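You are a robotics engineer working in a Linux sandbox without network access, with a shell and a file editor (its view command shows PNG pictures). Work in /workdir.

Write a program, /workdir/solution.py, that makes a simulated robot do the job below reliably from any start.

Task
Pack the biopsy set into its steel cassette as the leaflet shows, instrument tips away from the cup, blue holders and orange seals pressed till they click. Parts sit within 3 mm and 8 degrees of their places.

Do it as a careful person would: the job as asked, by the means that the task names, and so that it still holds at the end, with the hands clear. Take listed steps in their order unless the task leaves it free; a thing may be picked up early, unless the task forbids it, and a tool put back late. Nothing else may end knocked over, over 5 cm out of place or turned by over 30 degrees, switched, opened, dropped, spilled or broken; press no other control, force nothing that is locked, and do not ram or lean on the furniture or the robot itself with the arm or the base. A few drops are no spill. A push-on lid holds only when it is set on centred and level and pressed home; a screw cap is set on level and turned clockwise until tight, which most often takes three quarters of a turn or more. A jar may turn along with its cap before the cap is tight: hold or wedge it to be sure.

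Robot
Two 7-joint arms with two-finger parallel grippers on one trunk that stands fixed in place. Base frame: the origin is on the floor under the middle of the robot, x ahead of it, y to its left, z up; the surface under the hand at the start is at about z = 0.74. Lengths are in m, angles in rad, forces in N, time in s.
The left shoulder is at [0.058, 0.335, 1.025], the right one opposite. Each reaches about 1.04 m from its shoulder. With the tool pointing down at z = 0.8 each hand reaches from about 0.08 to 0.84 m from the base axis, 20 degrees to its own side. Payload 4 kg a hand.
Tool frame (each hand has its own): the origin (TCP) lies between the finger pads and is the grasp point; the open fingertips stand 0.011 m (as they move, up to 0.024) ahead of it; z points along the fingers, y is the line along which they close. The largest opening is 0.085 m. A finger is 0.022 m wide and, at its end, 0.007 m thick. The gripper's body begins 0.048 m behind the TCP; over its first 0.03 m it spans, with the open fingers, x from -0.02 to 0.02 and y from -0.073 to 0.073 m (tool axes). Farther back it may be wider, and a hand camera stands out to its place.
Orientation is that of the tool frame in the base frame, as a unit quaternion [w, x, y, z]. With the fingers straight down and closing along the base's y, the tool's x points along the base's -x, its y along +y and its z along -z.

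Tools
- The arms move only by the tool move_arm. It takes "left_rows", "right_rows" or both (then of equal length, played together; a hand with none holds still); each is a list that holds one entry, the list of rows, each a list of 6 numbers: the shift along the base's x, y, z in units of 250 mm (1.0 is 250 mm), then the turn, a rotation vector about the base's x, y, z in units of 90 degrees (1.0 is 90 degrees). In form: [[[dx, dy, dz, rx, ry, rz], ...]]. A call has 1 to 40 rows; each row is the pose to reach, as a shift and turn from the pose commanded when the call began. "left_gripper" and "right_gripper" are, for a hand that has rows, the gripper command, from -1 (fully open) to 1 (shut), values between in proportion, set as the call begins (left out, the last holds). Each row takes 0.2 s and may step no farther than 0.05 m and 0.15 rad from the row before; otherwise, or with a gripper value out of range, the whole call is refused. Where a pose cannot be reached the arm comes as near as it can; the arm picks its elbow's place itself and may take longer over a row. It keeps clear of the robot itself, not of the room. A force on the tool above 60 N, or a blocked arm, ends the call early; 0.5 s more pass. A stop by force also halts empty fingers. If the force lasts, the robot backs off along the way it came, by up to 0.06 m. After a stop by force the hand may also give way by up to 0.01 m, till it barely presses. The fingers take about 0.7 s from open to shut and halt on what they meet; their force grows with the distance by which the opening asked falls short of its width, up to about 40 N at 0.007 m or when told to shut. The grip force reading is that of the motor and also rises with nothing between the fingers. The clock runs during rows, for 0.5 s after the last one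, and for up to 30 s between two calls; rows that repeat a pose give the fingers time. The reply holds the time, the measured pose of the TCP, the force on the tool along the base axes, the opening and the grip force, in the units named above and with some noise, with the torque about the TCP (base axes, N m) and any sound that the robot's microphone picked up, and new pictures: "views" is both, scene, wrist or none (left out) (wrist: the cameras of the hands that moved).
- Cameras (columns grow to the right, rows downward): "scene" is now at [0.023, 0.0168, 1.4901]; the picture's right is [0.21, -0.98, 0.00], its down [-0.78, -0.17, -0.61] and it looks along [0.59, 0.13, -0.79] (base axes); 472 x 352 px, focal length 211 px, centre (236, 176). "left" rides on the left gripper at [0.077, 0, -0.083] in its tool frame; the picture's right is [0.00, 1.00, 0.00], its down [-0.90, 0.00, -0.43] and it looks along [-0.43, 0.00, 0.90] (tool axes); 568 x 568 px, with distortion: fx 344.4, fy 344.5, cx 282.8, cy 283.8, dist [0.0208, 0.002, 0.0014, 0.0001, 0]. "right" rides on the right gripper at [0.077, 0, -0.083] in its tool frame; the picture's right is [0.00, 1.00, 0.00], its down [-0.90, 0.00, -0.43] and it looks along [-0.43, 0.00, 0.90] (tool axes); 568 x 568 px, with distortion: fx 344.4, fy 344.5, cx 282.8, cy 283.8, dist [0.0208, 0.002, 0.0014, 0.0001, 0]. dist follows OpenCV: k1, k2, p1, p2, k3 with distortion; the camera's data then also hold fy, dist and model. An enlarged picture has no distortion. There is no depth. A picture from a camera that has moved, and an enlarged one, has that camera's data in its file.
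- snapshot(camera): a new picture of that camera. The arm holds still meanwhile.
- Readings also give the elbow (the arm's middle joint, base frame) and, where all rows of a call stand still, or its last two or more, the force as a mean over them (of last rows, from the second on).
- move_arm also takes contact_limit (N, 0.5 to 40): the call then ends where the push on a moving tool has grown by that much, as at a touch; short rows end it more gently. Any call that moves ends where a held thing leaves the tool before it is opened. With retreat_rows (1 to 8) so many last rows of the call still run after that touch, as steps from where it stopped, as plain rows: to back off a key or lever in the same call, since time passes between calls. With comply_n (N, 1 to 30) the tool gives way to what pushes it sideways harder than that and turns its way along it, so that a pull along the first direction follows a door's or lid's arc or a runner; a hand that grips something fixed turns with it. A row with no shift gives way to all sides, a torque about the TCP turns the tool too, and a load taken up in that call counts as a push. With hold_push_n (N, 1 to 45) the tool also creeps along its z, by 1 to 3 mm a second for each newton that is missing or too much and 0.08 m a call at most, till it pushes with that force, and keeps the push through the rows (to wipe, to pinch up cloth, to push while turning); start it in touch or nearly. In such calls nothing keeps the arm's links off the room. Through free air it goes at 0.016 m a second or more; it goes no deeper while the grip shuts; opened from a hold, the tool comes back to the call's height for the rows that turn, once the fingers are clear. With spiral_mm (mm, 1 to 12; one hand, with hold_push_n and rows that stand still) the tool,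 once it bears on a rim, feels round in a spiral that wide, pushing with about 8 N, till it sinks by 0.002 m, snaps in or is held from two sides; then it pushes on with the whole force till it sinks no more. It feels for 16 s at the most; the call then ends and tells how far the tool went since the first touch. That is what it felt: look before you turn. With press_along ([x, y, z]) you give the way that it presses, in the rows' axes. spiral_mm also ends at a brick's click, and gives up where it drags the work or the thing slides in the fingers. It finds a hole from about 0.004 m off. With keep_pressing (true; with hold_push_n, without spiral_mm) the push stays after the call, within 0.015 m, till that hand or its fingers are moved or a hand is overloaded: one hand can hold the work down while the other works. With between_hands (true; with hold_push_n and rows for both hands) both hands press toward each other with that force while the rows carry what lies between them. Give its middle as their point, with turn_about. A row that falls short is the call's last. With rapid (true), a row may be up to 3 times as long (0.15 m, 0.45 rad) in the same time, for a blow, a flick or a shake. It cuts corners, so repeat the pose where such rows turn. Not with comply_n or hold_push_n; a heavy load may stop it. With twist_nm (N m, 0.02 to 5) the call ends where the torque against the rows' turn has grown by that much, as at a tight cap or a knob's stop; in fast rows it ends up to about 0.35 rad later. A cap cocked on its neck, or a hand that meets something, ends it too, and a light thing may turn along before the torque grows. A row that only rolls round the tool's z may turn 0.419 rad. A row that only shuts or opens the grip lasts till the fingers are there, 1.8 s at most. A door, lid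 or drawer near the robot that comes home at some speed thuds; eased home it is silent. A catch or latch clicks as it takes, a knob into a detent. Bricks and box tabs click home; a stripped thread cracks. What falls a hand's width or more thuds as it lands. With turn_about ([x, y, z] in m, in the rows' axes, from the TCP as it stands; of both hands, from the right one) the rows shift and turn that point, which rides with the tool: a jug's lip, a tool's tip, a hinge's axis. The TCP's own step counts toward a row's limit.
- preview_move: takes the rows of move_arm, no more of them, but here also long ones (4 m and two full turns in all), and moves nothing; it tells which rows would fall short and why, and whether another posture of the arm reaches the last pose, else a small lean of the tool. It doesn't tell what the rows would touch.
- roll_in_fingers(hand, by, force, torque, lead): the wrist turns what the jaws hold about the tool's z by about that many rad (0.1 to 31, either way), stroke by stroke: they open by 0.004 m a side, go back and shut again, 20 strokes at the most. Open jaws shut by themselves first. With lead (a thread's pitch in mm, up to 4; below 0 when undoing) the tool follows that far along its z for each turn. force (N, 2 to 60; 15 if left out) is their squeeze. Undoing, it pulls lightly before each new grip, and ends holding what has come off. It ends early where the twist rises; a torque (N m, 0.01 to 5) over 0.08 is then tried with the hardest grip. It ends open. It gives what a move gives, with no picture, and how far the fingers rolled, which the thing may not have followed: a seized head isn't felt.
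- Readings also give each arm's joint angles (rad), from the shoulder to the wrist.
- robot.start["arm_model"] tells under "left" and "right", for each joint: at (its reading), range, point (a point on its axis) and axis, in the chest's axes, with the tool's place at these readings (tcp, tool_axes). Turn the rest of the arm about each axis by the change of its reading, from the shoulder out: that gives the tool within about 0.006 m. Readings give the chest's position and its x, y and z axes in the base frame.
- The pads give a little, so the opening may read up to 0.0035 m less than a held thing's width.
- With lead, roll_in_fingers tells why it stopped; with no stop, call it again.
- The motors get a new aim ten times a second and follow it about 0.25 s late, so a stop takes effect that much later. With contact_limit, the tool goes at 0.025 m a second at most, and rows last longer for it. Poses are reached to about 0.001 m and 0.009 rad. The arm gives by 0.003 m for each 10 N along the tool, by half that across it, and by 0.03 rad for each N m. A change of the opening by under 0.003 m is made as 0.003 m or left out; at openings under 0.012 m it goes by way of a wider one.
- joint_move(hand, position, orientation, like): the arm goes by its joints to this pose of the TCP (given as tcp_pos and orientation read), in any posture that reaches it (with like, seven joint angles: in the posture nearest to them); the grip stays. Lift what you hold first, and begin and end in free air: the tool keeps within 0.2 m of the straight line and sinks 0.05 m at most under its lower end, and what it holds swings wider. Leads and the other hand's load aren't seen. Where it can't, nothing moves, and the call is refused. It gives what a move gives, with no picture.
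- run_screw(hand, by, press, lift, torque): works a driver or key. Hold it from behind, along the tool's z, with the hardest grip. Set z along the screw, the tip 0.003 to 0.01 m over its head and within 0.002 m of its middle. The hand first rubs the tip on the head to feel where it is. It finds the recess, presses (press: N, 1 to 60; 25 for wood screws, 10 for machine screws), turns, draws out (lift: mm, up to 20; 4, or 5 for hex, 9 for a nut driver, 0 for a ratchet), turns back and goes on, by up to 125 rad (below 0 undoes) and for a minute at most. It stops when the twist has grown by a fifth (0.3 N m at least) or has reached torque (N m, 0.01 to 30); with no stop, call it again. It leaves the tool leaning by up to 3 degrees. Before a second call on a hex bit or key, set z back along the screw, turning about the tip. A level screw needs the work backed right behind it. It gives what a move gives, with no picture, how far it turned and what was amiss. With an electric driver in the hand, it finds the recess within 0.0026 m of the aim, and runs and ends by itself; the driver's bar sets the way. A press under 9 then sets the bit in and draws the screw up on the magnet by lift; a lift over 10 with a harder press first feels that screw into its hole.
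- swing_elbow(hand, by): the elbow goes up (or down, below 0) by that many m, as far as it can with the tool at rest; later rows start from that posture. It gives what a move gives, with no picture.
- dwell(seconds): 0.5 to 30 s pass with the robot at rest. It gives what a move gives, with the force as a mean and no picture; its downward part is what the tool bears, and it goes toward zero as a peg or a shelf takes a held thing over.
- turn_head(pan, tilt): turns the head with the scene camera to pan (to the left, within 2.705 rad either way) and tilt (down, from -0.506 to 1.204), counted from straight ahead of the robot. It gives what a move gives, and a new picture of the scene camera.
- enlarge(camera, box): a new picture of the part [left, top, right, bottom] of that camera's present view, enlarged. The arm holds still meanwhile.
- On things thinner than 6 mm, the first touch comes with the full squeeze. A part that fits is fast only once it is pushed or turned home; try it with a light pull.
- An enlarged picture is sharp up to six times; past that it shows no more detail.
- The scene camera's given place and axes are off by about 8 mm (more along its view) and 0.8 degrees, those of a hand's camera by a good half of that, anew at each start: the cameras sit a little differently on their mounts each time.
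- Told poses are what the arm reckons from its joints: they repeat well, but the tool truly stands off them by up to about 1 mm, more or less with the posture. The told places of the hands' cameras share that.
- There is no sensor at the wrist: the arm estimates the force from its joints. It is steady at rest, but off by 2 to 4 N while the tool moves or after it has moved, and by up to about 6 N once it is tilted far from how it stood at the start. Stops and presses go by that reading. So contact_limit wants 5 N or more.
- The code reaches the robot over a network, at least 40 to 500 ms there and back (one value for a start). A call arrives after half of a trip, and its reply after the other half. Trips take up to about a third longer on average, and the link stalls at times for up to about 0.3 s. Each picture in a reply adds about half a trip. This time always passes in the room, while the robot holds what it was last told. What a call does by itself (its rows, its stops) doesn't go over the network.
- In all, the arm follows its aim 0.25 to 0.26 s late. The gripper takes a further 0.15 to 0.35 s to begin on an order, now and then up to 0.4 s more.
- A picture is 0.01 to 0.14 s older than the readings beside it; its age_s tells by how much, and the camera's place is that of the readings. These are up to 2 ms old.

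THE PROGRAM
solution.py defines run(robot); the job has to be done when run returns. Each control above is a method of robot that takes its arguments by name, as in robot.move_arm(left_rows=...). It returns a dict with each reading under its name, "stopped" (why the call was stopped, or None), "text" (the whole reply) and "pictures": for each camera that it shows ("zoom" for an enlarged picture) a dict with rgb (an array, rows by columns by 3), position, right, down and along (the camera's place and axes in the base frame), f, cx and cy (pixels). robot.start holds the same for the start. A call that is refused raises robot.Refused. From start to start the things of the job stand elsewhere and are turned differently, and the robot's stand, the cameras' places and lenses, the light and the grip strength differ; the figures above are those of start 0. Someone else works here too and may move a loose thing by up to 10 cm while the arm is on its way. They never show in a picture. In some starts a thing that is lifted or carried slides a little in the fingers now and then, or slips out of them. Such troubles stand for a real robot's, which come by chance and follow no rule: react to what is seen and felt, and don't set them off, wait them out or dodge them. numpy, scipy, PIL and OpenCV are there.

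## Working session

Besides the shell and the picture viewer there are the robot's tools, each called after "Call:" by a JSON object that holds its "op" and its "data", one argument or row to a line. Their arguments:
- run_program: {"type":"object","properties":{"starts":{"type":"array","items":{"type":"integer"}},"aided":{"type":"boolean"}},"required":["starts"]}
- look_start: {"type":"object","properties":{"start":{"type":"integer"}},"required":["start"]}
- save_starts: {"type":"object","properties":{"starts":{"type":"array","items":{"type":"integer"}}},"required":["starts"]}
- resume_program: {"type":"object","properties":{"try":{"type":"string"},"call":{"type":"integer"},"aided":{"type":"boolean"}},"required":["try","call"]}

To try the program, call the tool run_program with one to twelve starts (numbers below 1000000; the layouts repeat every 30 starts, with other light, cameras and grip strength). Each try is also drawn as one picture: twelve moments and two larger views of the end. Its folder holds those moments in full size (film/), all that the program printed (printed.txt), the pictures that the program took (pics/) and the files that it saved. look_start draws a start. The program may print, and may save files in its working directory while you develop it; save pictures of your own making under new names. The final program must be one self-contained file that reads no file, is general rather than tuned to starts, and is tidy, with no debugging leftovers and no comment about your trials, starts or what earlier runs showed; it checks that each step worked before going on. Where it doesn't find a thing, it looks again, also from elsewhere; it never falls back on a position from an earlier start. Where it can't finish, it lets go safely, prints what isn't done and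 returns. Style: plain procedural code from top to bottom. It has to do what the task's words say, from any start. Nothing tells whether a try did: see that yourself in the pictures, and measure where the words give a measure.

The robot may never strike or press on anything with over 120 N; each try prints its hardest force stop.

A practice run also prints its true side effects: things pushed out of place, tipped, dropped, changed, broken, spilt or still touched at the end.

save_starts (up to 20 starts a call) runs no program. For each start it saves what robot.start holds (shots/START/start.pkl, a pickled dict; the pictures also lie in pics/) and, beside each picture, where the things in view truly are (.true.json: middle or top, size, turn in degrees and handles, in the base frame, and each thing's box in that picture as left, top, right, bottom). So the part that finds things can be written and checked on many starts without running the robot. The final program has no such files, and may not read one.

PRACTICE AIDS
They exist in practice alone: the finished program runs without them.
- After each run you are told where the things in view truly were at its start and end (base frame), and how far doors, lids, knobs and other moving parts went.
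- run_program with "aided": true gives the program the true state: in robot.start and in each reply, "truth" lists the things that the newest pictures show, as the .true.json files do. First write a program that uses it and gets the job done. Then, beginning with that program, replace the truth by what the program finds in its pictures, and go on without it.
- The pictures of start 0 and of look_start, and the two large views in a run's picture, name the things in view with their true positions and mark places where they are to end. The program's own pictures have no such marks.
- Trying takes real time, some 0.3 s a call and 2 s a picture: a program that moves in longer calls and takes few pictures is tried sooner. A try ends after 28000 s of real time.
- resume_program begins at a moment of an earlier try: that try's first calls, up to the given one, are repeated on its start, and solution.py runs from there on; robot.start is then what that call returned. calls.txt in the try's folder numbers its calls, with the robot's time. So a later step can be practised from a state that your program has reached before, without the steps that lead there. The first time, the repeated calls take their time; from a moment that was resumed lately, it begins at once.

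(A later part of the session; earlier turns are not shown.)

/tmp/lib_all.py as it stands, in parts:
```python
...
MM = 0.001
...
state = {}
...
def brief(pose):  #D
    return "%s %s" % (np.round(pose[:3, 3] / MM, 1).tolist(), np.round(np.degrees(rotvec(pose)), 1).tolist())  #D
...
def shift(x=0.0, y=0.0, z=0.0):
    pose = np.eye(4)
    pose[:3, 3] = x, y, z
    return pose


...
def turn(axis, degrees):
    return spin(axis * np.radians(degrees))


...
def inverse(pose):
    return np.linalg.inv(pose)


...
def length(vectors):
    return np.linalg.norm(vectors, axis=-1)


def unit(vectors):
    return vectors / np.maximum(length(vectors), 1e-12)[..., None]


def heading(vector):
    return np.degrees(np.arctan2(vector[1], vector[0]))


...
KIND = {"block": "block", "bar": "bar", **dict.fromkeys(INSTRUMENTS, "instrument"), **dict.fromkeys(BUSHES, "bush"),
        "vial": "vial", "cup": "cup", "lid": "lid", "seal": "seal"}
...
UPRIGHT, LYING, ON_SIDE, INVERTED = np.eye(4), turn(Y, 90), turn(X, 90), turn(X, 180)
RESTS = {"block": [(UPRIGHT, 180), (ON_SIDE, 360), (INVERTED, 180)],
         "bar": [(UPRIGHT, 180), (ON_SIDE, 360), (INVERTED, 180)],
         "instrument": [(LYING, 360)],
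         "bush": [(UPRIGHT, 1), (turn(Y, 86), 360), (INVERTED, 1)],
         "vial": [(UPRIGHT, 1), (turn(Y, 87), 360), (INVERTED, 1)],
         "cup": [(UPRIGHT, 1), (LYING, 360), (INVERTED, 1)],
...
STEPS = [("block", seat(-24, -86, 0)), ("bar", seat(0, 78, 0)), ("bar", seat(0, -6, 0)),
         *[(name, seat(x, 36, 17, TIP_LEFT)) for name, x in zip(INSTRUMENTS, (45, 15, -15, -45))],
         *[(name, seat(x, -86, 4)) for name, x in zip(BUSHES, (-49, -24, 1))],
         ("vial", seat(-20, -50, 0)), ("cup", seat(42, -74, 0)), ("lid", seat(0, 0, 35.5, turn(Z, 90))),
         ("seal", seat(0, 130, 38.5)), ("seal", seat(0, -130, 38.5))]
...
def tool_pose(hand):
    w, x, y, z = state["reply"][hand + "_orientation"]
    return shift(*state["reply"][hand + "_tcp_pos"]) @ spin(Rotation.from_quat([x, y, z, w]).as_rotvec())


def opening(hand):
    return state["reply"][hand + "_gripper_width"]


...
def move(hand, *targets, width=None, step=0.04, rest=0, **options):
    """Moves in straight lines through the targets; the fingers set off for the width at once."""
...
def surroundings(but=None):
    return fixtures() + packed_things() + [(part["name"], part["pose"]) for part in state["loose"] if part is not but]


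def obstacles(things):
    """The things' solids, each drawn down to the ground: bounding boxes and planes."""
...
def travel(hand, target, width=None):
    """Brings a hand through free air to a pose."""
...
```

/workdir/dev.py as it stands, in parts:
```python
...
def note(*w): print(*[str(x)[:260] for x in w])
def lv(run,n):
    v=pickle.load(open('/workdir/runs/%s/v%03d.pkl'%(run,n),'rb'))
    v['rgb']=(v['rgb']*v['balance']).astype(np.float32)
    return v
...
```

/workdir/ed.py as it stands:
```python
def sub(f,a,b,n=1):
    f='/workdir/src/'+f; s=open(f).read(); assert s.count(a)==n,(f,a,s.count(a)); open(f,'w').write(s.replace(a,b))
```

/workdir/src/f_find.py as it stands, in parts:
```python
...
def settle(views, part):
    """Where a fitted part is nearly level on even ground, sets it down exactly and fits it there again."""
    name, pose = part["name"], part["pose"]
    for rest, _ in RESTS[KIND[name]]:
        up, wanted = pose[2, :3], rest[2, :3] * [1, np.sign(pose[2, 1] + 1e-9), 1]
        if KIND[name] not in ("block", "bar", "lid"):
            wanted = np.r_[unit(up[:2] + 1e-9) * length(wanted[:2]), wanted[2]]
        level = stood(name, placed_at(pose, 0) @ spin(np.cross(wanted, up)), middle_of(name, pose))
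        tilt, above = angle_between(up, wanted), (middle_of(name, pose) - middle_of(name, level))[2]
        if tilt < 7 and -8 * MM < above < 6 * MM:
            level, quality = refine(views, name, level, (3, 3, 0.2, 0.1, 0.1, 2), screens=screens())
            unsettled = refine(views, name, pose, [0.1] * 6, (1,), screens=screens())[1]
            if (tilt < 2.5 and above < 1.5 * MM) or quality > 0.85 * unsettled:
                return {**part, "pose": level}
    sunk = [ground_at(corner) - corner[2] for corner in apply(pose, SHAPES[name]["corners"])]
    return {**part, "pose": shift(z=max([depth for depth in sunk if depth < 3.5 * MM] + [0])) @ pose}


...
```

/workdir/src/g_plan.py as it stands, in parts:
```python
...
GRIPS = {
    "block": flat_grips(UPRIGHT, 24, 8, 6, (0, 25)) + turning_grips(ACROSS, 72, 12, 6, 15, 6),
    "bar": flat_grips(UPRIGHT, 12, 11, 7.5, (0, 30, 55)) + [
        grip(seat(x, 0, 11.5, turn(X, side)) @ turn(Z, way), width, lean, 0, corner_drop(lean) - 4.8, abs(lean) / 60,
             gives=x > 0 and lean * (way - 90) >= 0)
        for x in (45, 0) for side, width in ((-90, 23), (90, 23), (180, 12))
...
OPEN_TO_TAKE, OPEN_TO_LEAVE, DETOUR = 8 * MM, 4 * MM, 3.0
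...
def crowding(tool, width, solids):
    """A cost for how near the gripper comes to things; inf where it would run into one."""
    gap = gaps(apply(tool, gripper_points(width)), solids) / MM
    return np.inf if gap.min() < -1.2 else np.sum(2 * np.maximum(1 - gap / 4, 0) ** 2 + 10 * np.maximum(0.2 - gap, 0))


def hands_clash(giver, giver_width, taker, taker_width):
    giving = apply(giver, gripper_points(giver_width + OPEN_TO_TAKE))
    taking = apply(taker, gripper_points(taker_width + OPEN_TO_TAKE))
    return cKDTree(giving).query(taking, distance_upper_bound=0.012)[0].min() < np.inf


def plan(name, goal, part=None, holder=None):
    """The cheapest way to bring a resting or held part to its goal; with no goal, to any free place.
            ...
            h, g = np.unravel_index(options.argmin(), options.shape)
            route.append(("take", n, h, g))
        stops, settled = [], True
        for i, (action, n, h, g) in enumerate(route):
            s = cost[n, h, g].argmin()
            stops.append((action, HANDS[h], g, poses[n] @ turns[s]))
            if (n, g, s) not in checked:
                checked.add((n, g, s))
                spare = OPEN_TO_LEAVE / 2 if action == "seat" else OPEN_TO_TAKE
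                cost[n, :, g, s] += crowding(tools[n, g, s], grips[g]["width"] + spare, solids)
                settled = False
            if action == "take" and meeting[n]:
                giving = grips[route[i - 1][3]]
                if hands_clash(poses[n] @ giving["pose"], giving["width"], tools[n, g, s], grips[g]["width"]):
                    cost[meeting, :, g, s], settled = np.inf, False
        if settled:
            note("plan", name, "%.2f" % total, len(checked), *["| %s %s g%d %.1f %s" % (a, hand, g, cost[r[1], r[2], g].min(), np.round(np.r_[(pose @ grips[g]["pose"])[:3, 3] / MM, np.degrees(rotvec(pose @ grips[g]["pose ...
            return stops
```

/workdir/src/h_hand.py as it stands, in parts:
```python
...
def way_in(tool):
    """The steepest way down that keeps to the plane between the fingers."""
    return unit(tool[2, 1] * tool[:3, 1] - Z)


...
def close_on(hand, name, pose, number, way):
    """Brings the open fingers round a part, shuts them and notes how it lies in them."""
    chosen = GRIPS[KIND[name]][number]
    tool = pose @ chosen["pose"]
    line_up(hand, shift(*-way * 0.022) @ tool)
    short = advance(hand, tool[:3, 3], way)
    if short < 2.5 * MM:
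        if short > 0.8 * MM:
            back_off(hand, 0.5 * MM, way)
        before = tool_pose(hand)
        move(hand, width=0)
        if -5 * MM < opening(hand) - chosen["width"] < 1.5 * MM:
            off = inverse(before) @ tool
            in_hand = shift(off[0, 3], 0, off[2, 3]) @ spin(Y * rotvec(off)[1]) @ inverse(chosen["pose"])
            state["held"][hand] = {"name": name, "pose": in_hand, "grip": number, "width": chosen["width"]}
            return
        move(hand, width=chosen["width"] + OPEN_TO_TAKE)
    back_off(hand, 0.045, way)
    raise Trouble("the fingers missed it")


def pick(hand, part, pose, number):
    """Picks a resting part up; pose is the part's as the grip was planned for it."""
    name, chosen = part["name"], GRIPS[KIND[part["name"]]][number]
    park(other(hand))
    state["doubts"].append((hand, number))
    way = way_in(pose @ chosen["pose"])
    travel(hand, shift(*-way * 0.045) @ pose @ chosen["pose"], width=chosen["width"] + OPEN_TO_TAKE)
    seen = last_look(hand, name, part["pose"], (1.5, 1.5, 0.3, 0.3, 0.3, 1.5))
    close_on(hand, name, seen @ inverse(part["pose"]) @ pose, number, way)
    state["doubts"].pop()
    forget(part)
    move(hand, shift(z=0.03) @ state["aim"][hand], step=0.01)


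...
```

```bash
cd /workdir && cp -r src src_029 && cat > e.py <<'EOF'
from ed import sub
sub('g_plan.py','''def hands_clash(''','''def opening_for(tool, width, solids):
    """The crowding of a grip and how far the fingers open for it: in a tight spot they open less."""
    return min((crowding(tool, width + spare, solids) + risk, width + spare)
               for spare, risk in ((OPEN_TO_TAKE, 0), (OPEN_TO_LEAVE, 7)))


def hands_clash(''')
sub('g_plan.py','''                spare = OPEN_TO_LEAVE / 2 if action == "seat" else OPEN_TO_TAKE
                cost[n, :, g, s] += crowding(tools[n, g, s], grips[g]["width"] + spare, solids)
                settled = False
''','''                tool, width, settled = tools[n, g, s], grips[g]["width"], False
                cost[n, :, g, s] += (crowding(tool, width + OPEN_TO_LEAVE / 2, solids) if action == "seat"
                                     else opening_for(tool, width, solids)[0])
''')
sub('h_hand.py','''    way = way_in(pose @ chosen["pose"])
    travel(hand, shift(*-way * 0.045) @ pose @ chosen["pose"], width=chosen["width"] + OPEN_TO_TAKE)
''','''    tool = pose @ chosen["pose"]
    way, width = way_in(tool), opening_for(tool, chosen["width"], obstacles(surroundings(but=part)))[1]
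    note("opens", "%.0f" % ((width - chosen["width"]) / MM))  #D
    travel(hand, shift(*-way * 0.045) @ tool, width=width)
''')
sub('h_hand.py','''        before = tool_pose(hand)
''','''        before, width_before = tool_pose(hand), opening(hand)
''')
sub('h_hand.py','''        move(hand, width=chosen["width"] + OPEN_TO_TAKE)
    back_off''','''        move(hand, width=width_before)
    back_off''')
sub('f_find.py','''    for rest, _ in RESTS[KIND[name]]:
        up, wanted = pose[2, :3], rest[2, :3] * [1, np.sign(pose[2, 1] + 1e-9), 1]
        if KIND[name] not in ("block", "bar", "lid"):
            wanted = np.r_[unit(up[:2] + 1e-9) * length(wanted[:2]), wanted[2]]
''','''    if KIND[name] not in ("block", "bar", "lid") and abs(pose[2, 2]) < 0.7:
        pose = pose @ turn(Z, heading(pose[2]) - heading(LYING[2]))
    for rest, _ in RESTS[KIND[name]]:
        up, wanted = pose[2, :3], rest[2, :3] * [1, np.sign(pose[2, 1] + 1e-9), 1]
''')
EOF
python3 e.py && ./build.sh && cat dev.py | head -30 && cat > pl5.py <<'EOF'
from dev import *
import dev
for R,name in (('029_start133','purple gauge'),('029_start138','green tamper')):
    n=len(glob.glob('runs/%s/v*.pkl'%R)); v=lv(R,n); v0=lv(R,n-1); state.update(v['state'])
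    part=[p for p in state['loose'] if p['name']==name][0]; print(brief(inverse(state['cassette'])@part['pose']))
    new=settle([v0,v],part); part['pose']=new['pose']; print(brief(inverse(state['cassette'])@part['pose']), part['pose'][2,:3])
    goal=state['cassette']@[s for s in STEPS if s[0]==name][0][1]
    st=plan(name,goal,part)
    for a,h,g,p in st[:1]:
        ch=GRIPS['instrument'][g]; print(opening_for(p@ch['pose'],ch['width'],obstacles(surroundings(but=part))))
v=lv('029_start137',33); state.update(v['state']); state['doubts']=[]
part=state['loose'][0]; st=plan('bar',state['cassette']@STEPS[1][1],part)
for a,h,g,p in st[:1]:
    ch=GRIPS['bar'][g]; print(opening_for(p@ch['pose'],ch['width'],obstacles(surroundings(but=part))))
EOF
python3 pl5.py
```

```text
1793 solution.py
import glob, pickle, sys, numpy as np
np.set_printoptions(precision=2,suppress=True,linewidth=170)
src="".join(open(f).read() for f in sorted(glob.glob('/workdir/src/[a-s]_*.py')))
open('/tmp/lib_all.py','w').write(src)
exec(compile(src,'/tmp/lib_all.py','exec'))
def note(*w): print(*[str(x)[:260] for x in w])
def lv(run,n):
    v=pickle.load(open('/workdir/runs/%s/v%03d.pkl'%(run,n),'rb'))
    v['rgb']=(v['rgb']*v['balance']).astype(np.float32)
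    return v
def gridrect(v,plane,half,pixel,step=10,gain=1.3):
    im=np.clip(rectify(v,v['rgb'].astype(np.float32),plane,half,pixel)*gain,0,255).astype(np.uint8)[:,:,::-1].copy()
    h,w=im.shape[:2]
    for k in range(-300,300):
        u=int(round(w//2+k*MM/pixel)); t=int(round(h//2+k*MM/pixel))
        if 0<=u<w:
            cv2.line(im,(u,0),(u,10 if k%5==0 else 4),(0,0,255),1)
            if k%step==0: cv2.putText(im,str(k),(u+2,22),0,0.4,(0,0,255),1); im[::4,u]=(0,0,255)
        if 0<=t<h:
            cv2.line(im,(0,t),(10 if k%5==0 else 4,t),(0,0,255),1)
            if k%step==0: cv2.putText(im,str(k),(12,t-2),0,0.4,(0,0,255),1); im[t,::4]=(0,0,255)
    return im
def stack(ims,out='m.png'):
    w=max(i.shape[1] for i in ims)
    cv2.imwrite(out,np.vstack([np.pad(i,((0,4),(0,w-i.shape[1]),(0,0))) for i in ims]))
def row(ims):
    h=max(i.shape[0] for i in ims)
    return np.hstack([np.pad(i,((0,h-i.shape[0]),(0,4),(0,0))) for i in ims])
[44.9, 32.7, 16.1] [-69.8, 67.2, 68.6]
[44.9, 32.7, 16.1] [-69.0, 68.5, 69.9] [-1.   -0.    0.01]
plan purple gauge 13.11 547 | take right g20 10.9 [759, -31, 787, 26, -26, 87] | seat right g20 2.2 [754, -27, 787, 14, -37, 91]
(np.float64(9.300458331111248), 0.018000000000000002)
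[15.4, 32.2, 16.7] [-71.2, 65.8, 66.0]
[15.4, 32.2, 16.7] [-69.2, 69.2, 69.3] [-1.  0.  0.]
plan green tamper 16.35 496 | take left g6 14.6 [775, 85, 789, 6, -18, -91] | seat left g6 1.8 [774, 89, 789, 6, -18, -90]
(np.float64(14.499079206953155), 0.018000000000000002)
plan bar 22.23 546 | take left g58 18.2 [686, 230, 780, 18, 9, -51] | meeting left g58 0.6 [456, 26, 904, -10, 45, 148] | take right g7 0.4 [490, -30, 898, -2, -84, 139] | seat right g7 0.0 [607, 79, 788, 0, -16, 0]
(np.float64(14.8918968663087), 0.031)
```

```bash
cd /workdir && head -56 src/t_axial.py; head -56 src/t_drop.py; ./build.sh t_axial.py
```

```text
# ---------------------------------------------------------------- the job

def get_ready():
    """Calibrates both hand cameras on the cassette and takes stock of the table."""
    state["aim"] = {hand: tool_pose(hand) for hand in HANDS}
    state["mount"] = {hand: inverse(tool_pose(hand)) @ told_camera(state["lens"][hand]) for hand in HANDS}
    state["skew"] = {hand: np.eye(4) for hand in HANDS}
    state["balance"] = {hand: np.ones(3, np.float32) for hand in HANDS}
    state["cassette"] = find_cassette("left")
    views = []
    for hand in HANDS:
        state["board"] = state["cassette"] @ shift(-0.08, 0, -FLOOR_HEIGHT)
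        state["leaflet"] = state["board"] @ shift(0.185) @ LEAFLET_SLANT @ np.diag([1, 1.3, 1, 1])
        park(other(hand))
        calibrate(hand)
        state["board"] = state["cassette"] @ shift(-0.08, 0, -FLOOR_HEIGHT)
        views += look_round(hand)
    state["board"] = refine(views, "board", state["board"], (2, 2, 0.3, 0.01, 0.01, 1), screens=screens())[0]
    note("board", brief(state["board"]))  #D
    find_leaflet(views[::4])
    remember([part for view in views for name in KIND for part in detect(view, name)])
    note("stock", "; ".join("%s %.2f %s" % (p["name"], p["quality"], np.round(middle_of(p["name"], p["pose"]) / MM).astype(int).tolist()) for p in state["loose"]))  #D


def stand_down(hand):
    """Sets down what a hand still holds and takes the hand out of the way."""
    if hand in state["held"]:
        try:
            stops = plan(state["held"][hand]["name"], None, holder=hand)
            if len(stops) != 1:
                raise Trouble("no free place in reach")
            set_down(hand, stops[0][3])
        except Trouble:
            advance(hand, tool_pose(hand)[:3, 3] * [1, 1, 0] + TABLE_HEIGHT * Z)
            let_go(hand, -Z)
    park(hand)


real_sight_held, real_make_sure = sight_held, make_sure
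def sight_held(hand):
    real_sight_held(hand)
    held = state["held"][hand]
    d = state["errors"].pop(held["name"], 0)
    if d:
        note("INJECT axial", held["name"], d)
        held["pose"] = held["pose"] @ shift(z=d * MM)


def make_sure(hand, name, seat_in_cassette):
    if name == state["unchecked"]:
        state["unchecked"] = None
        note("INJECT unchecked", name)
        return
    return real_make_sure(hand, name, seat_in_cassette)


# ---------------------------------------------------------------- dev harness: drops parts on purpose

def get_ready():
    """Calibrates both hand cameras on the cassette and takes stock of the table."""
    state["aim"] = {hand: tool_pose(hand) for hand in HANDS}
    state["mount"] = {hand: inverse(tool_pose(hand)) @ told_camera(state["lens"][hand]) for hand in HANDS}
    state["skew"] = {hand: np.eye(4) for hand in HANDS}
    state["balance"] = {hand: np.ones(3, np.float32) for hand in HANDS}
    state["cassette"] = find_cassette("left")
    views = []
    for hand in HANDS:
        state["board"] = state["cassette"] @ shift(-0.08, 0, -FLOOR_HEIGHT)
        state["leaflet"] = state["board"] @ shift(0.185) @ LEAFLET_SLANT @ np.diag([1, 1.3, 1, 1])
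        park(other(hand))
        calibrate(hand)
        state["board"] = state["cassette"] @ shift(-0.08, 0, -FLOOR_HEIGHT)
        views += look_round(hand)
    state["board"] = refine(views, "board", state["board"], (2, 2, 0.3, 0.01, 0.01, 1), screens=screens())[0]
    note("board", brief(state["board"]))  #D
    find_leaflet(views[::4])
    remember([part for view in views for name in KIND for part in detect(view, name)])
    note("stock", "; ".join("%s %.2f %s" % (p["name"], p["quality"], np.round(middle_of(p["name"], p["pose"]) / MM).astype(int).tolist()) for p in state["loose"]))  #D


def stand_down(hand):
    """Sets down what a hand still holds and takes the hand out of the way."""
    if hand in state["held"]:
        try:
            stops = plan(state["held"][hand]["name"], None, holder=hand)
            if len(stops) != 1:
                raise Trouble("no free place in reach")
            set_down(hand, stops[0][3])
        except Trouble:
            advance(hand, tool_pose(hand)[:3, 3] * [1, 1, 0] + TABLE_HEIGHT * Z)
            let_go(hand, -Z)
    park(hand)


real_travel = travel
def travel(hand, target, width=None):
    todo = state.get("inject")
    if todo is not None and hand in state["held"] and len(state["held"]) == 1:
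        state["inject"] = None
        if todo == "slide":
            d = shift(z=-state["rng"].uniform(3, 10) * MM)
            state["held"][hand]["pose"] = d @ state["held"][hand]["pose"]
            note("INJECT slide", brief(d))
            return real_travel(hand, target, width)
        way = safe_way(hand, target, 0)
        k = min(todo, len(way) - 1)
        move(hand, *way[:k + 1])
        note("INJECT drop", k, len(way), brief(held_pose(hand)))
        held = state["held"].pop(hand)
        move(hand, *(way[k + 1:k + 4] or way[-1:]), width=held["width"] + 0.012)
        state["held"][hand] = held
        move(hand, width=0)
1815 solution.py
```

Call:
{"op": "run_program", "data": {
  "starts": [133,137,138,152,153,154,155,156],
  "aided": true
}}

```text
start 133: the program ran to its end; ended at 1336 s after 822 calls; force stops 0; side effects: none; picture: runs/030_start133/film.png
truly, at the start (base frame, m): ball probe middle [0.568, 0.154, 0.765], turned 180.0 degrees; blunt obturator middle [0.568, 0.222, 0.765], turned 180.0 degrees; tissue tamper middle [0.568, 0.12, 0.765], turned 180.0 degrees; depth gauge middle [0.567, 0.189, 0.765], turned -180.0 degrees; white guide bush middle [0.66, -0.275, 0.762], turned -90.0 degrees; black guide bush middle [0.66, -0.315, 0.762], turned -90.0 degrees; pink guide bush middle [0.503, -0.384, 0.754], turned -177.0 degrees; small steel cup middle [0.467, -0.337, 0.762], turned -90.0 degrees; steam indicator vial middle [0.542, -0.384, 0.756], turned -107.0 degrees; cassette lid middle [0.552, -0.05, 0.766], turned -90.0 degrees; notched silicone bar middle [0.714, 0.288, 0.746], turned 88.0 degrees; notched silicone bar middle [0.737, 0.163, 0.754], turned -95.0 degrees; silicone guide block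 middle [0.724, -0.329, 0.755], turned -128.0 degrees; tamper seal middle [0.432, 0.003, 0.748], turned 140.0 degrees; tamper seal middle [0.622, -0.33, 0.756], turned -115.0 degrees; biopsy set board middle [0.635, -0.05, 0.755], turned -90.0 degrees
truly, at the end (base frame, m): ball probe middle [0.67, -0.007, 0.769], turned -90.0 degrees; blunt obturator middle [0.701, -0.005, 0.769], turned -91.0 degrees; tissue tamper middle [0.729, -0.007, 0.769], turned -90.0 degrees; depth gauge middle [0.76, -0.007, 0.769], turned -90.0 degrees; white guide bush middle [0.665, -0.135, 0.771], turned -89.0 degrees; black guide bush middle [0.691, -0.136, 0.771], turned -76.0 degrees; pink guide bush middle [0.715, -0.137, 0.771], turned 129.0 degrees; small steel cup middle [0.757, -0.124, 0.766], turned -150.0 degrees; steam indicator vial middle [0.695, -0.1, 0.768], turned -151.0 degrees; cassette lid middle [0.715, -0.051, 0.798], turned -90.0 degrees; notched silicone bar middle [0.715, 0.028, 0.764], turned -90.0 degrees; notched silicone bar middle [0.715, -0.056, 0.764], turned 90.0 degrees; silicone guide block middle [0.69, -0.136, 0.76], turned -91.0 degrees; tamper seal middle [0.714, -0.18, 0.8], turned 158.0 degrees
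Mishap with the red probe: it is not in its place
The set is packed and sealed.

start 137: the program ran to its end; ended at 1419 s after 855 calls; force stops 0; side effects: none; picture: runs/030_start137/film.png
truly, at the start (base frame, m): ball probe middle [0.468, 0.204, 0.765], turned 180.0 degrees; blunt obturator middle [0.468, 0.272, 0.765], turned 180.0 degrees; tissue tamper middle [0.468, 0.17, 0.765], turned 180.0 degrees; depth gauge middle [0.467, 0.239, 0.765], turned -180.0 degrees; white guide bush middle [0.584, -0.229, 0.762], turned 77.0 degrees; black guide bush middle [0.56, -0.265, 0.762], turned -90.0 degrees; pink guide bush middle [0.642, -0.169, 0.762], turned -61.0 degrees; small steel cup middle [0.522, -0.378, 0.754], turned -37.0 degrees; steam indicator vial middle [0.348, -0.206, 0.756], turned -151.0 degrees; cassette lid middle [0.452, 0.0, 0.766], turned -90.0 degrees; notched silicone bar middle [0.658, 0.273, 0.754], turned -152.0 degrees; notched silicone bar middle [0.625, 0.2, 0.759], turned -90.0 degrees; silicone guide block middle [0.665, -0.285, 0.755], turned 6.0 degrees; tamper seal middle [0.392, -0.335, 0.748], turned -72.0 degrees; tamper seal middle [0.714, -0.304, 0.748], turned 49.0 degrees; biopsy set board middle [0.535, 0.0, 0.755], turned -90.0 degrees
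truly, at the end (base frame, m): ball probe middle [0.569, 0.044, 0.769], turned -90.0 degrees; blunt obturator middle [0.599, 0.044, 0.769], turned -90.0 degrees; tissue tamper middle [0.629, 0.044, 0.769], turned -90.0 degrees; depth gauge middle [0.659, 0.044, 0.769], turned -90.0 degrees; white guide bush middle [0.566, -0.086, 0.771], turned 66.0 degrees; black guide bush middle [0.591, -0.086, 0.771], turned -76.0 degrees; pink guide bush middle [0.616, -0.086, 0.771], turned -52.0 degrees; small steel cup middle [0.657, -0.074, 0.766], turned -82.0 degrees; steam indicator vial middle [0.594, -0.05, 0.768], turned -137.0 degrees; cassette lid middle [0.614, 0.0, 0.798], turned -90.0 degrees; notched silicone bar middle [0.614, 0.078, 0.764], turned 90.0 degrees; notched silicone bar middle [0.614, -0.006, 0.764], turned -90.0 degrees; silicone guide block middle [0.59, -0.086, 0.76], turned 90.0 degrees; tamper seal middle [0.614, -0.13, 0.8], turned 121.0 degrees
Mishap with the bar: the fingers missed it
Mishap with the purple gauge: it is not in its place
Mishap with the green tamper: it is not in its place
The set is packed and sealed.

start 138: the program ran to its end; ended at 1789 s after 1047 calls; force stops 0; side effects: none; picture: runs/030_start138/film.png
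truly, at the start (base frame, m): ball probe middle [0.618, 0.254, 0.765], turned 180.0 degrees; blunt obturator middle [0.618, 0.322, 0.765], turned 180.0 degrees; tissue tamper middle [0.618, 0.22, 0.765], turned 180.0 degrees; depth gauge middle [0.617, 0.289, 0.765], turned -180.0 degrees; white guide bush middle [0.749, -0.173, 0.762], turned 79.0 degrees; black guide bush middle [0.715, -0.249, 0.754], turned -70.0 degrees; pink guide bush middle [0.499, -0.223, 0.746], turned -103.0 degrees; small steel cup middle [0.503, -0.163, 0.759], turned 72.0 degrees; steam indicator vial middle [0.59, -0.193, 0.764], turned -145.0 degrees; cassette lid middle [0.602, 0.05, 0.766], turned -90.0 degrees; notched silicone bar middle [0.79, 0.367, 0.751], turned 90.0 degrees; notched silicone bar middle [0.651, 0.447, 0.746], turned 163.0 degrees; silicone guide block middle [0.782, -0.216, 0.755], turned 2.0 degrees; tamper seal middle [0.786, -0.308, 0.748], turned -119.0 degrees; tamper seal middle [0.498, 0.066, 0.748], turned 84.0 degrees; biopsy set board middle [0.685, 0.05, 0.755], turned -90.0 degrees
truly, at the end (base frame, m): ball probe middle [0.72, 0.094, 0.769], turned -90.0 degrees; blunt obturator middle [0.751, 0.094, 0.769], turned -90.0 degrees; tissue tamper middle [0.779, 0.095, 0.769], turned -90.0 degrees; depth gauge middle [0.81, 0.094, 0.769], turned -90.0 degrees; white guide bush middle [0.716, -0.036, 0.771], turned 66.0 degrees; black guide bush middle [0.742, -0.035, 0.771], turned -82.0 degrees; pink guide bush middle [0.767, -0.035, 0.771], turned 14.0 degrees; small steel cup middle [0.807, -0.023, 0.766], turned 179.0 degrees; cassette lid middle [0.765, 0.05, 0.798], turned -90.0 degrees; notched silicone bar middle [0.765, 0.045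, 0.764], turned 90.0 degrees; notched silicone bar middle [0.765, 0.129, 0.764], turned 90.0 degrees; silicone guide block middle [0.741, -0.035, 0.76], turned 90.0 degrees; tamper seal middle [0.765, -0.079, 0.8], turned -69.0 degrees; tamper seal middle [0.765, 0.181, 0.8], turned 72.0 degrees
Mishap with the block: the fingers missed it
Mishap with the yellow obturator: it is not in its place
Mishap with the red probe: it is not in its place
Mishap with the cup: the fingers missed it
Mishap with the cup: it is nowhere to be seen
The set is packed and sealed.

start 152: the program ran to its end; ended at 1349 s after 822 calls; force stops 0; side effects: none; picture: runs/030_start152/film.png
truly, at the start (base frame, m): ball probe middle [0.518, 0.254, 0.765], turned 180.0 degrees; blunt obturator middle [0.518, 0.322, 0.765], turned 180.0 degrees; tissue tamper middle [0.518, 0.22, 0.765], turned 180.0 degrees; depth gauge middle [0.517, 0.289, 0.765], turned -180.0 degrees; white guide bush middle [0.61, -0.175, 0.762], turned -90.0 degrees; black guide bush middle [0.571, -0.251, 0.754], turned -171.0 degrees; pink guide bush middle [0.492, -0.274, 0.754], turned -139.0 degrees; small steel cup middle [0.835, -0.27, 0.754], turned 22.0 degrees; steam indicator vial middle [0.753, -0.218, 0.764], turned 77.0 degrees; cassette lid middle [0.502, 0.05, 0.766], turned -90.0 degrees; notched silicone bar middle [0.629, 0.365, 0.752], turned 90.0 degrees; notched silicone bar middle [0.495, 0.462, 0.746], turned -69.0 degrees; silicone guide block middle [0.695, -0.205, 0.755], turned -90.0 degrees; tamper seal middle [0.399, -0.072, 0.748], turned -176.0 degrees; tamper seal middle [0.465, -0.33, 0.748], turned 138.0 degrees; biopsy set board middle [0.585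, 0.05, 0.755], turned -90.0 degrees
truly, at the end (base frame, m): ball probe middle [0.619, 0.093, 0.769], turned -90.0 degrees; blunt obturator middle [0.649, 0.094, 0.769], turned -90.0 degrees; tissue tamper middle [0.679, 0.094, 0.769], turned -90.0 degrees; depth gauge middle [0.709, 0.094, 0.769], turned -90.0 degrees; white guide bush middle [0.615, -0.036, 0.771], turned -111.0 degrees; black guide bush middle [0.64, -0.036, 0.771], turned 176.0 degrees; pink guide bush middle [0.665, -0.036, 0.771], turned -54.0 degrees; small steel cup middle [0.707, -0.025, 0.766], turned 23.0 degrees; steam indicator vial middle [0.644, 0.0, 0.768], turned 75.0 degrees; cassette lid middle [0.664, 0.05, 0.798], turned -90.0 degrees; notched silicone bar middle [0.664, 0.044, 0.764], turned -90.0 degrees; notched silicone bar middle [0.664, 0.128, 0.764], turned 90.0 degrees; silicone guide block middle [0.64, -0.036, 0.76], turned -90.0 degrees; tamper seal middle [0.664, 0.18, 0.8], turned 135.0 degrees; tamper seal middle [0.664, -0.08, 0.8], turned -103.0 degrees
Mishap with the purple gauge: it is not in its place
Mishap with the yellow obturator: it is not in its place
Mishap with the cup: it is no longer there
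The set is packed and sealed.

start 153: the program ran to its end; ended at 1466 s after 864 calls; force stops 0; side effects: none; picture: runs/030_start153/film.png
truly, at the start (base frame, m): ball probe middle [0.518, 0.204, 0.765], turned 180.0 degrees; blunt obturator middle [0.518, 0.272, 0.765], turned 180.0 degrees; tissue tamper middle [0.518, 0.17, 0.765], turned 180.0 degrees; depth gauge middle [0.517, 0.239, 0.765], turned -180.0 degrees; white guide bush middle [0.655, -0.22, 0.762], turned -35.0 degrees; black guide bush middle [0.69, -0.297, 0.754], turned 59.0 degrees; pink guide bush middle [0.404, -0.171, 0.754], turned -131.0 degrees; small steel cup middle [0.723, -0.177, 0.762], turned 75.0 degrees; steam indicator vial middle [0.4, -0.026, 0.756], turned -43.0 degrees; cassette lid middle [0.502, 0.0, 0.766], turned -90.0 degrees; notched silicone bar middle [0.389, 0.154, 0.746], turned -8.0 degrees; notched silicone bar middle [0.657, 0.301, 0.753], turned 90.0 degrees; silicone guide block middle [0.695, -0.255, 0.755], turned -90.0 degrees; tamper seal middle [0.545, -0.33, 0.748], turned 43.0 degrees; tamper seal middle [0.565, -0.379, 0.748], turned 127.0 degrees; biopsy set board middle [0.585, 0.0, 0.755], turned -90.0 degrees
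truly, at the end (base frame, m): ball probe middle [0.62, 0.044, 0.769], turned -90.0 degrees; blunt obturator middle [0.651, 0.043, 0.769], turned -90.0 degrees; tissue tamper middle [0.679, 0.045, 0.769], turned -90.0 degrees; depth gauge middle [0.71, 0.044, 0.769], turned -90.0 degrees; white guide bush middle [0.615, -0.085, 0.771], turned -65.0 degrees; black guide bush middle [0.641, -0.086, 0.771], turned 84.0 degrees; pink guide bush middle [0.665, -0.086, 0.771], turned 128.0 degrees; small steel cup middle [0.706, -0.074, 0.766], turned 74.0 degrees; steam indicator vial middle [0.645, -0.049, 0.768], turned 32.0 degrees; cassette lid middle [0.664, 0.001, 0.798], turned -90.0 degrees; notched silicone bar middle [0.665, -0.006, 0.764], turned 90.0 degrees; notched silicone bar middle [0.665, 0.078, 0.764], turned 90.0 degrees; silicone guide block middle [0.64, -0.086, 0.76], turned -90.0 degrees; tamper seal middle [0.664, -0.13, 0.8], turned 28.0 degrees
Mishap with the bar: it has slid in the fingers
Mishap with the bar: it has slid in the fingers
Mishap with the purple gauge: it is not in its place
Mishap with the green tamper: it is not in its place
The set is packed and sealed.

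start 154: the program ran to its end; ended at 912 s after 518 calls; force stops 0; side effects: none; picture: runs/030_start154/film.png
truly, at the start (base frame, m): ball probe middle [0.568, 0.254, 0.765], turned 180.0 degrees; blunt obturator middle [0.568, 0.322, 0.765], turned 180.0 degrees; tissue tamper middle [0.568, 0.22, 0.765], turned 180.0 degrees; depth gauge middle [0.567, 0.289, 0.765], turned -180.0 degrees; white guide bush middle [0.66, -0.175, 0.762], turned -90.0 degrees; black guide bush middle [0.675, -0.231, 0.762], turned 171.0 degrees; pink guide bush middle [0.566, -0.312, 0.754], turned -18.0 degrees; small steel cup middle [0.862, -0.29, 0.754], turned 47.0 degrees; steam indicator vial middle [0.448, 0.056, 0.756], turned 50.0 degrees; cassette lid middle [0.552, 0.05, 0.766], turned -90.0 degrees; notched silicone bar middle [0.572, 0.425, 0.746], turned -6.0 degrees; notched silicone bar middle [0.784, 0.424, 0.746], turned -34.0 degrees; silicone guide block middle [0.745, -0.205, 0.755], turned -90.0 degrees; tamper seal middle [0.438, 0.175, 0.748], turned -148.0 degrees; tamper seal middle [0.434, -0.144, 0.748], turned -118.0 degrees; biopsy set board middle [0.635, 0.05, 0.755], turned -90.0 degrees
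truly, at the end (base frame, m): ball probe middle [0.633, 0.164, 0.759], turned -96.0 degrees; blunt obturator middle [0.7, 0.09, 0.769], turned -90.0 degrees; tissue tamper middle [0.73, 0.096, 0.769], turned -90.0 degrees; depth gauge middle [0.76, 0.093, 0.769], turned -89.0 degrees; small steel cup middle [0.862, -0.29, 0.754], turned 47.0 degrees; steam indicator vial middle [0.448, 0.056, 0.756], turned 50.0 degrees; cassette lid middle [0.552, 0.05, 0.766], turned -90.0 degrees; notched silicone bar middle [0.715, 0.127, 0.764], turned 90.0 degrees; notched silicone bar middle [0.715, 0.043, 0.764], turned 90.0 degrees; silicone guide block middle [0.692, -0.037, 0.76], turned -90.0 degrees; tamper seal middle [0.438, 0.175, 0.748], turned -148.0 degrees; tamper seal middle [0.434, -0.144, 0.748], turned -118.0 degrees
Mishap with the purple gauge: it slipped out of the fingers
Mishap with the purple gauge: it is not in its place
Mishap with the green tamper: it slipped out of the fingers
Mishap with the yellow obturator: it is not in its place
Mishap with the yellow obturator: it is not in its place
Mishap with the red probe: it slipped out of the fingers
Mishap with the red probe: the fingers missed it
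Mishap with the red probe: the fingers missed it
Mishap with the red probe: the fingers missed it
Mishap with the red probe: the fingers missed it
Stopped, red probe: the fingers missed it
Not done: red probe, white bush, black bush, pink bush, vial, cup, lid, seal, seal

start 155: the program ran to its end; ended at 1317 s after 832 calls; force stops 0; side effects: none; picture: runs/030_start155/film.png
truly, at the start (base frame, m): ball probe middle [0.568, 0.154, 0.765], turned 180.0 degrees; blunt obturator middle [0.568, 0.222, 0.765], turned 180.0 degrees; tissue tamper middle [0.568, 0.12, 0.765], turned 180.0 degrees; depth gauge middle [0.567, 0.189, 0.765], turned -180.0 degrees; white guide bush middle [0.69, -0.337, 0.762], turned -84.0 degrees; black guide bush middle [0.66, -0.315, 0.762], turned -90.0 degrees; pink guide bush middle [0.669, -0.397, 0.754], turned 132.0 degrees; small steel cup middle [0.555, -0.423, 0.754], turned -179.0 degrees; steam indicator vial middle [0.451, -0.183, 0.756], turned -163.0 degrees; cassette lid middle [0.552, -0.05, 0.766], turned -90.0 degrees; notched silicone bar middle [0.628, 0.343, 0.746], turned -17.0 degrees; notched silicone bar middle [0.833, 0.28, 0.746], turned 102.0 degrees; silicone guide block middle [0.745, -0.305, 0.755], turned -90.0 degrees; tamper seal middle [0.473, -0.357, 0.748], turned 148.0 degrees; biopsy set board middle [0.635, -0.05, 0.755], turned -90.0 degrees; instrument cassette middle [0.715, -0.05, 0.775], turned -90.0 degrees
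truly, at the end (base frame, m): ball probe middle [0.67, -0.006, 0.769], turned -90.0 degrees; blunt obturator middle [0.7, -0.006, 0.769], turned -90.0 degrees; tissue tamper middle [0.729, -0.006, 0.769], turned -90.0 degrees; depth gauge middle [0.76, -0.006, 0.769], turned -90.0 degrees; white guide bush middle [0.666, -0.136, 0.771], turned -70.0 degrees; black guide bush middle [0.691, -0.136, 0.771], turned -74.0 degrees; pink guide bush middle [0.716, -0.135, 0.771], turned 147.0 degrees; small steel cup middle [0.757, -0.123, 0.766], turned 150.0 degrees; cassette lid middle [0.715, -0.05, 0.798], turned -90.0 degrees; notched silicone bar middle [0.715, 0.028, 0.764], turned 90.0 degrees; notched silicone bar middle [0.715, -0.056, 0.764], turned -90.0 degrees; silicone guide block middle [0.691, -0.136, 0.76], turned -90.0 degrees; tamper seal middle [0.715, -0.18, 0.8], turned -103.0 degrees
Mishap with the bar: it has slid in the fingers
Mishap with the purple gauge: it is not in its place
Mishap with the green tamper: it is not in its place
The set is packed and sealed.

start 156: the program ran to its end; ended at 1633 s after 866 calls; force stops 0; side effects: none; picture: runs/030_start156/film.png
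truly, at the start (base frame, m): ball probe middle [0.468, 0.104, 0.765], turned 180.0 degrees; blunt obturator middle [0.468, 0.172, 0.765], turned 180.0 degrees; tissue tamper middle [0.468, 0.07, 0.765], turned 180.0 degrees; depth gauge middle [0.467, 0.139, 0.765], turned -180.0 degrees; white guide bush middle [0.56, -0.325, 0.762], turned -90.0 degrees; black guide bush middle [0.56, -0.365, 0.762], turned -90.0 degrees; pink guide bush middle [0.668, -0.459, 0.754], turned -77.0 degrees; small steel cup middle [0.443, -0.499, 0.754], turned -86.0 degrees; steam indicator vial middle [0.716, -0.221, 0.756], turned -80.0 degrees; cassette lid middle [0.452, -0.1, 0.766], turned -90.0 degrees; notched silicone bar middle [0.659, 0.107, 0.754], turned -51.0 degrees; notched silicone bar middle [0.426, 0.284, 0.746], turned 26.0 degrees; silicone guide block middle [0.645, -0.355, 0.755], turned -90.0 degrees; tamper seal middle [0.342, -0.371, 0.749], turned -94.0 degrees; tamper seal middle [0.588, -0.469, 0.748], turned -125.0 degrees; instrument cassette middle [0.615, -0.1, 0.775], turned -90.0 degrees
truly, at the end (base frame, m): ball probe middle [0.571, -0.057, 0.769], turned -90.0 degrees; blunt obturator middle [0.6, -0.057, 0.769], turned -90.0 degrees; tissue tamper middle [0.63, -0.057, 0.769], turned -90.0 degrees; depth gauge middle [0.66, -0.058, 0.769], turned -91.0 degrees; white guide bush middle [0.566, -0.186, 0.771], turned -66.0 degrees; black guide bush middle [0.591, -0.186, 0.771], turned -97.0 degrees; pink guide bush middle [0.616, -0.186, 0.771], turned -53.0 degrees; small steel cup middle [0.657, -0.175, 0.766], turned 18.0 degrees; steam indicator vial middle [0.595, -0.15, 0.768], turned -94.0 degrees; cassette lid middle [0.615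, -0.101, 0.798], turned -90.0 degrees; notched silicone bar middle [0.615, -0.106, 0.764], turned 89.0 degrees; notched silicone bar middle [0.615, -0.022, 0.764], turned 90.0 degrees; silicone guide block middle [0.59, -0.186, 0.76], turned -90.0 degrees; tamper seal middle [0.615, 0.03, 0.8], turned 68.0 degrees; tamper seal middle [0.614, -0.23, 0.8], turned -3.0 degrees
Mishap with the bar: it is no longer there
Mishap with the purple gauge: it is not in its place
Mishap with the yellow obturator: it is not in its place
Mishap with the seal: it slipped out of the fingers
The set is packed and sealed.
```

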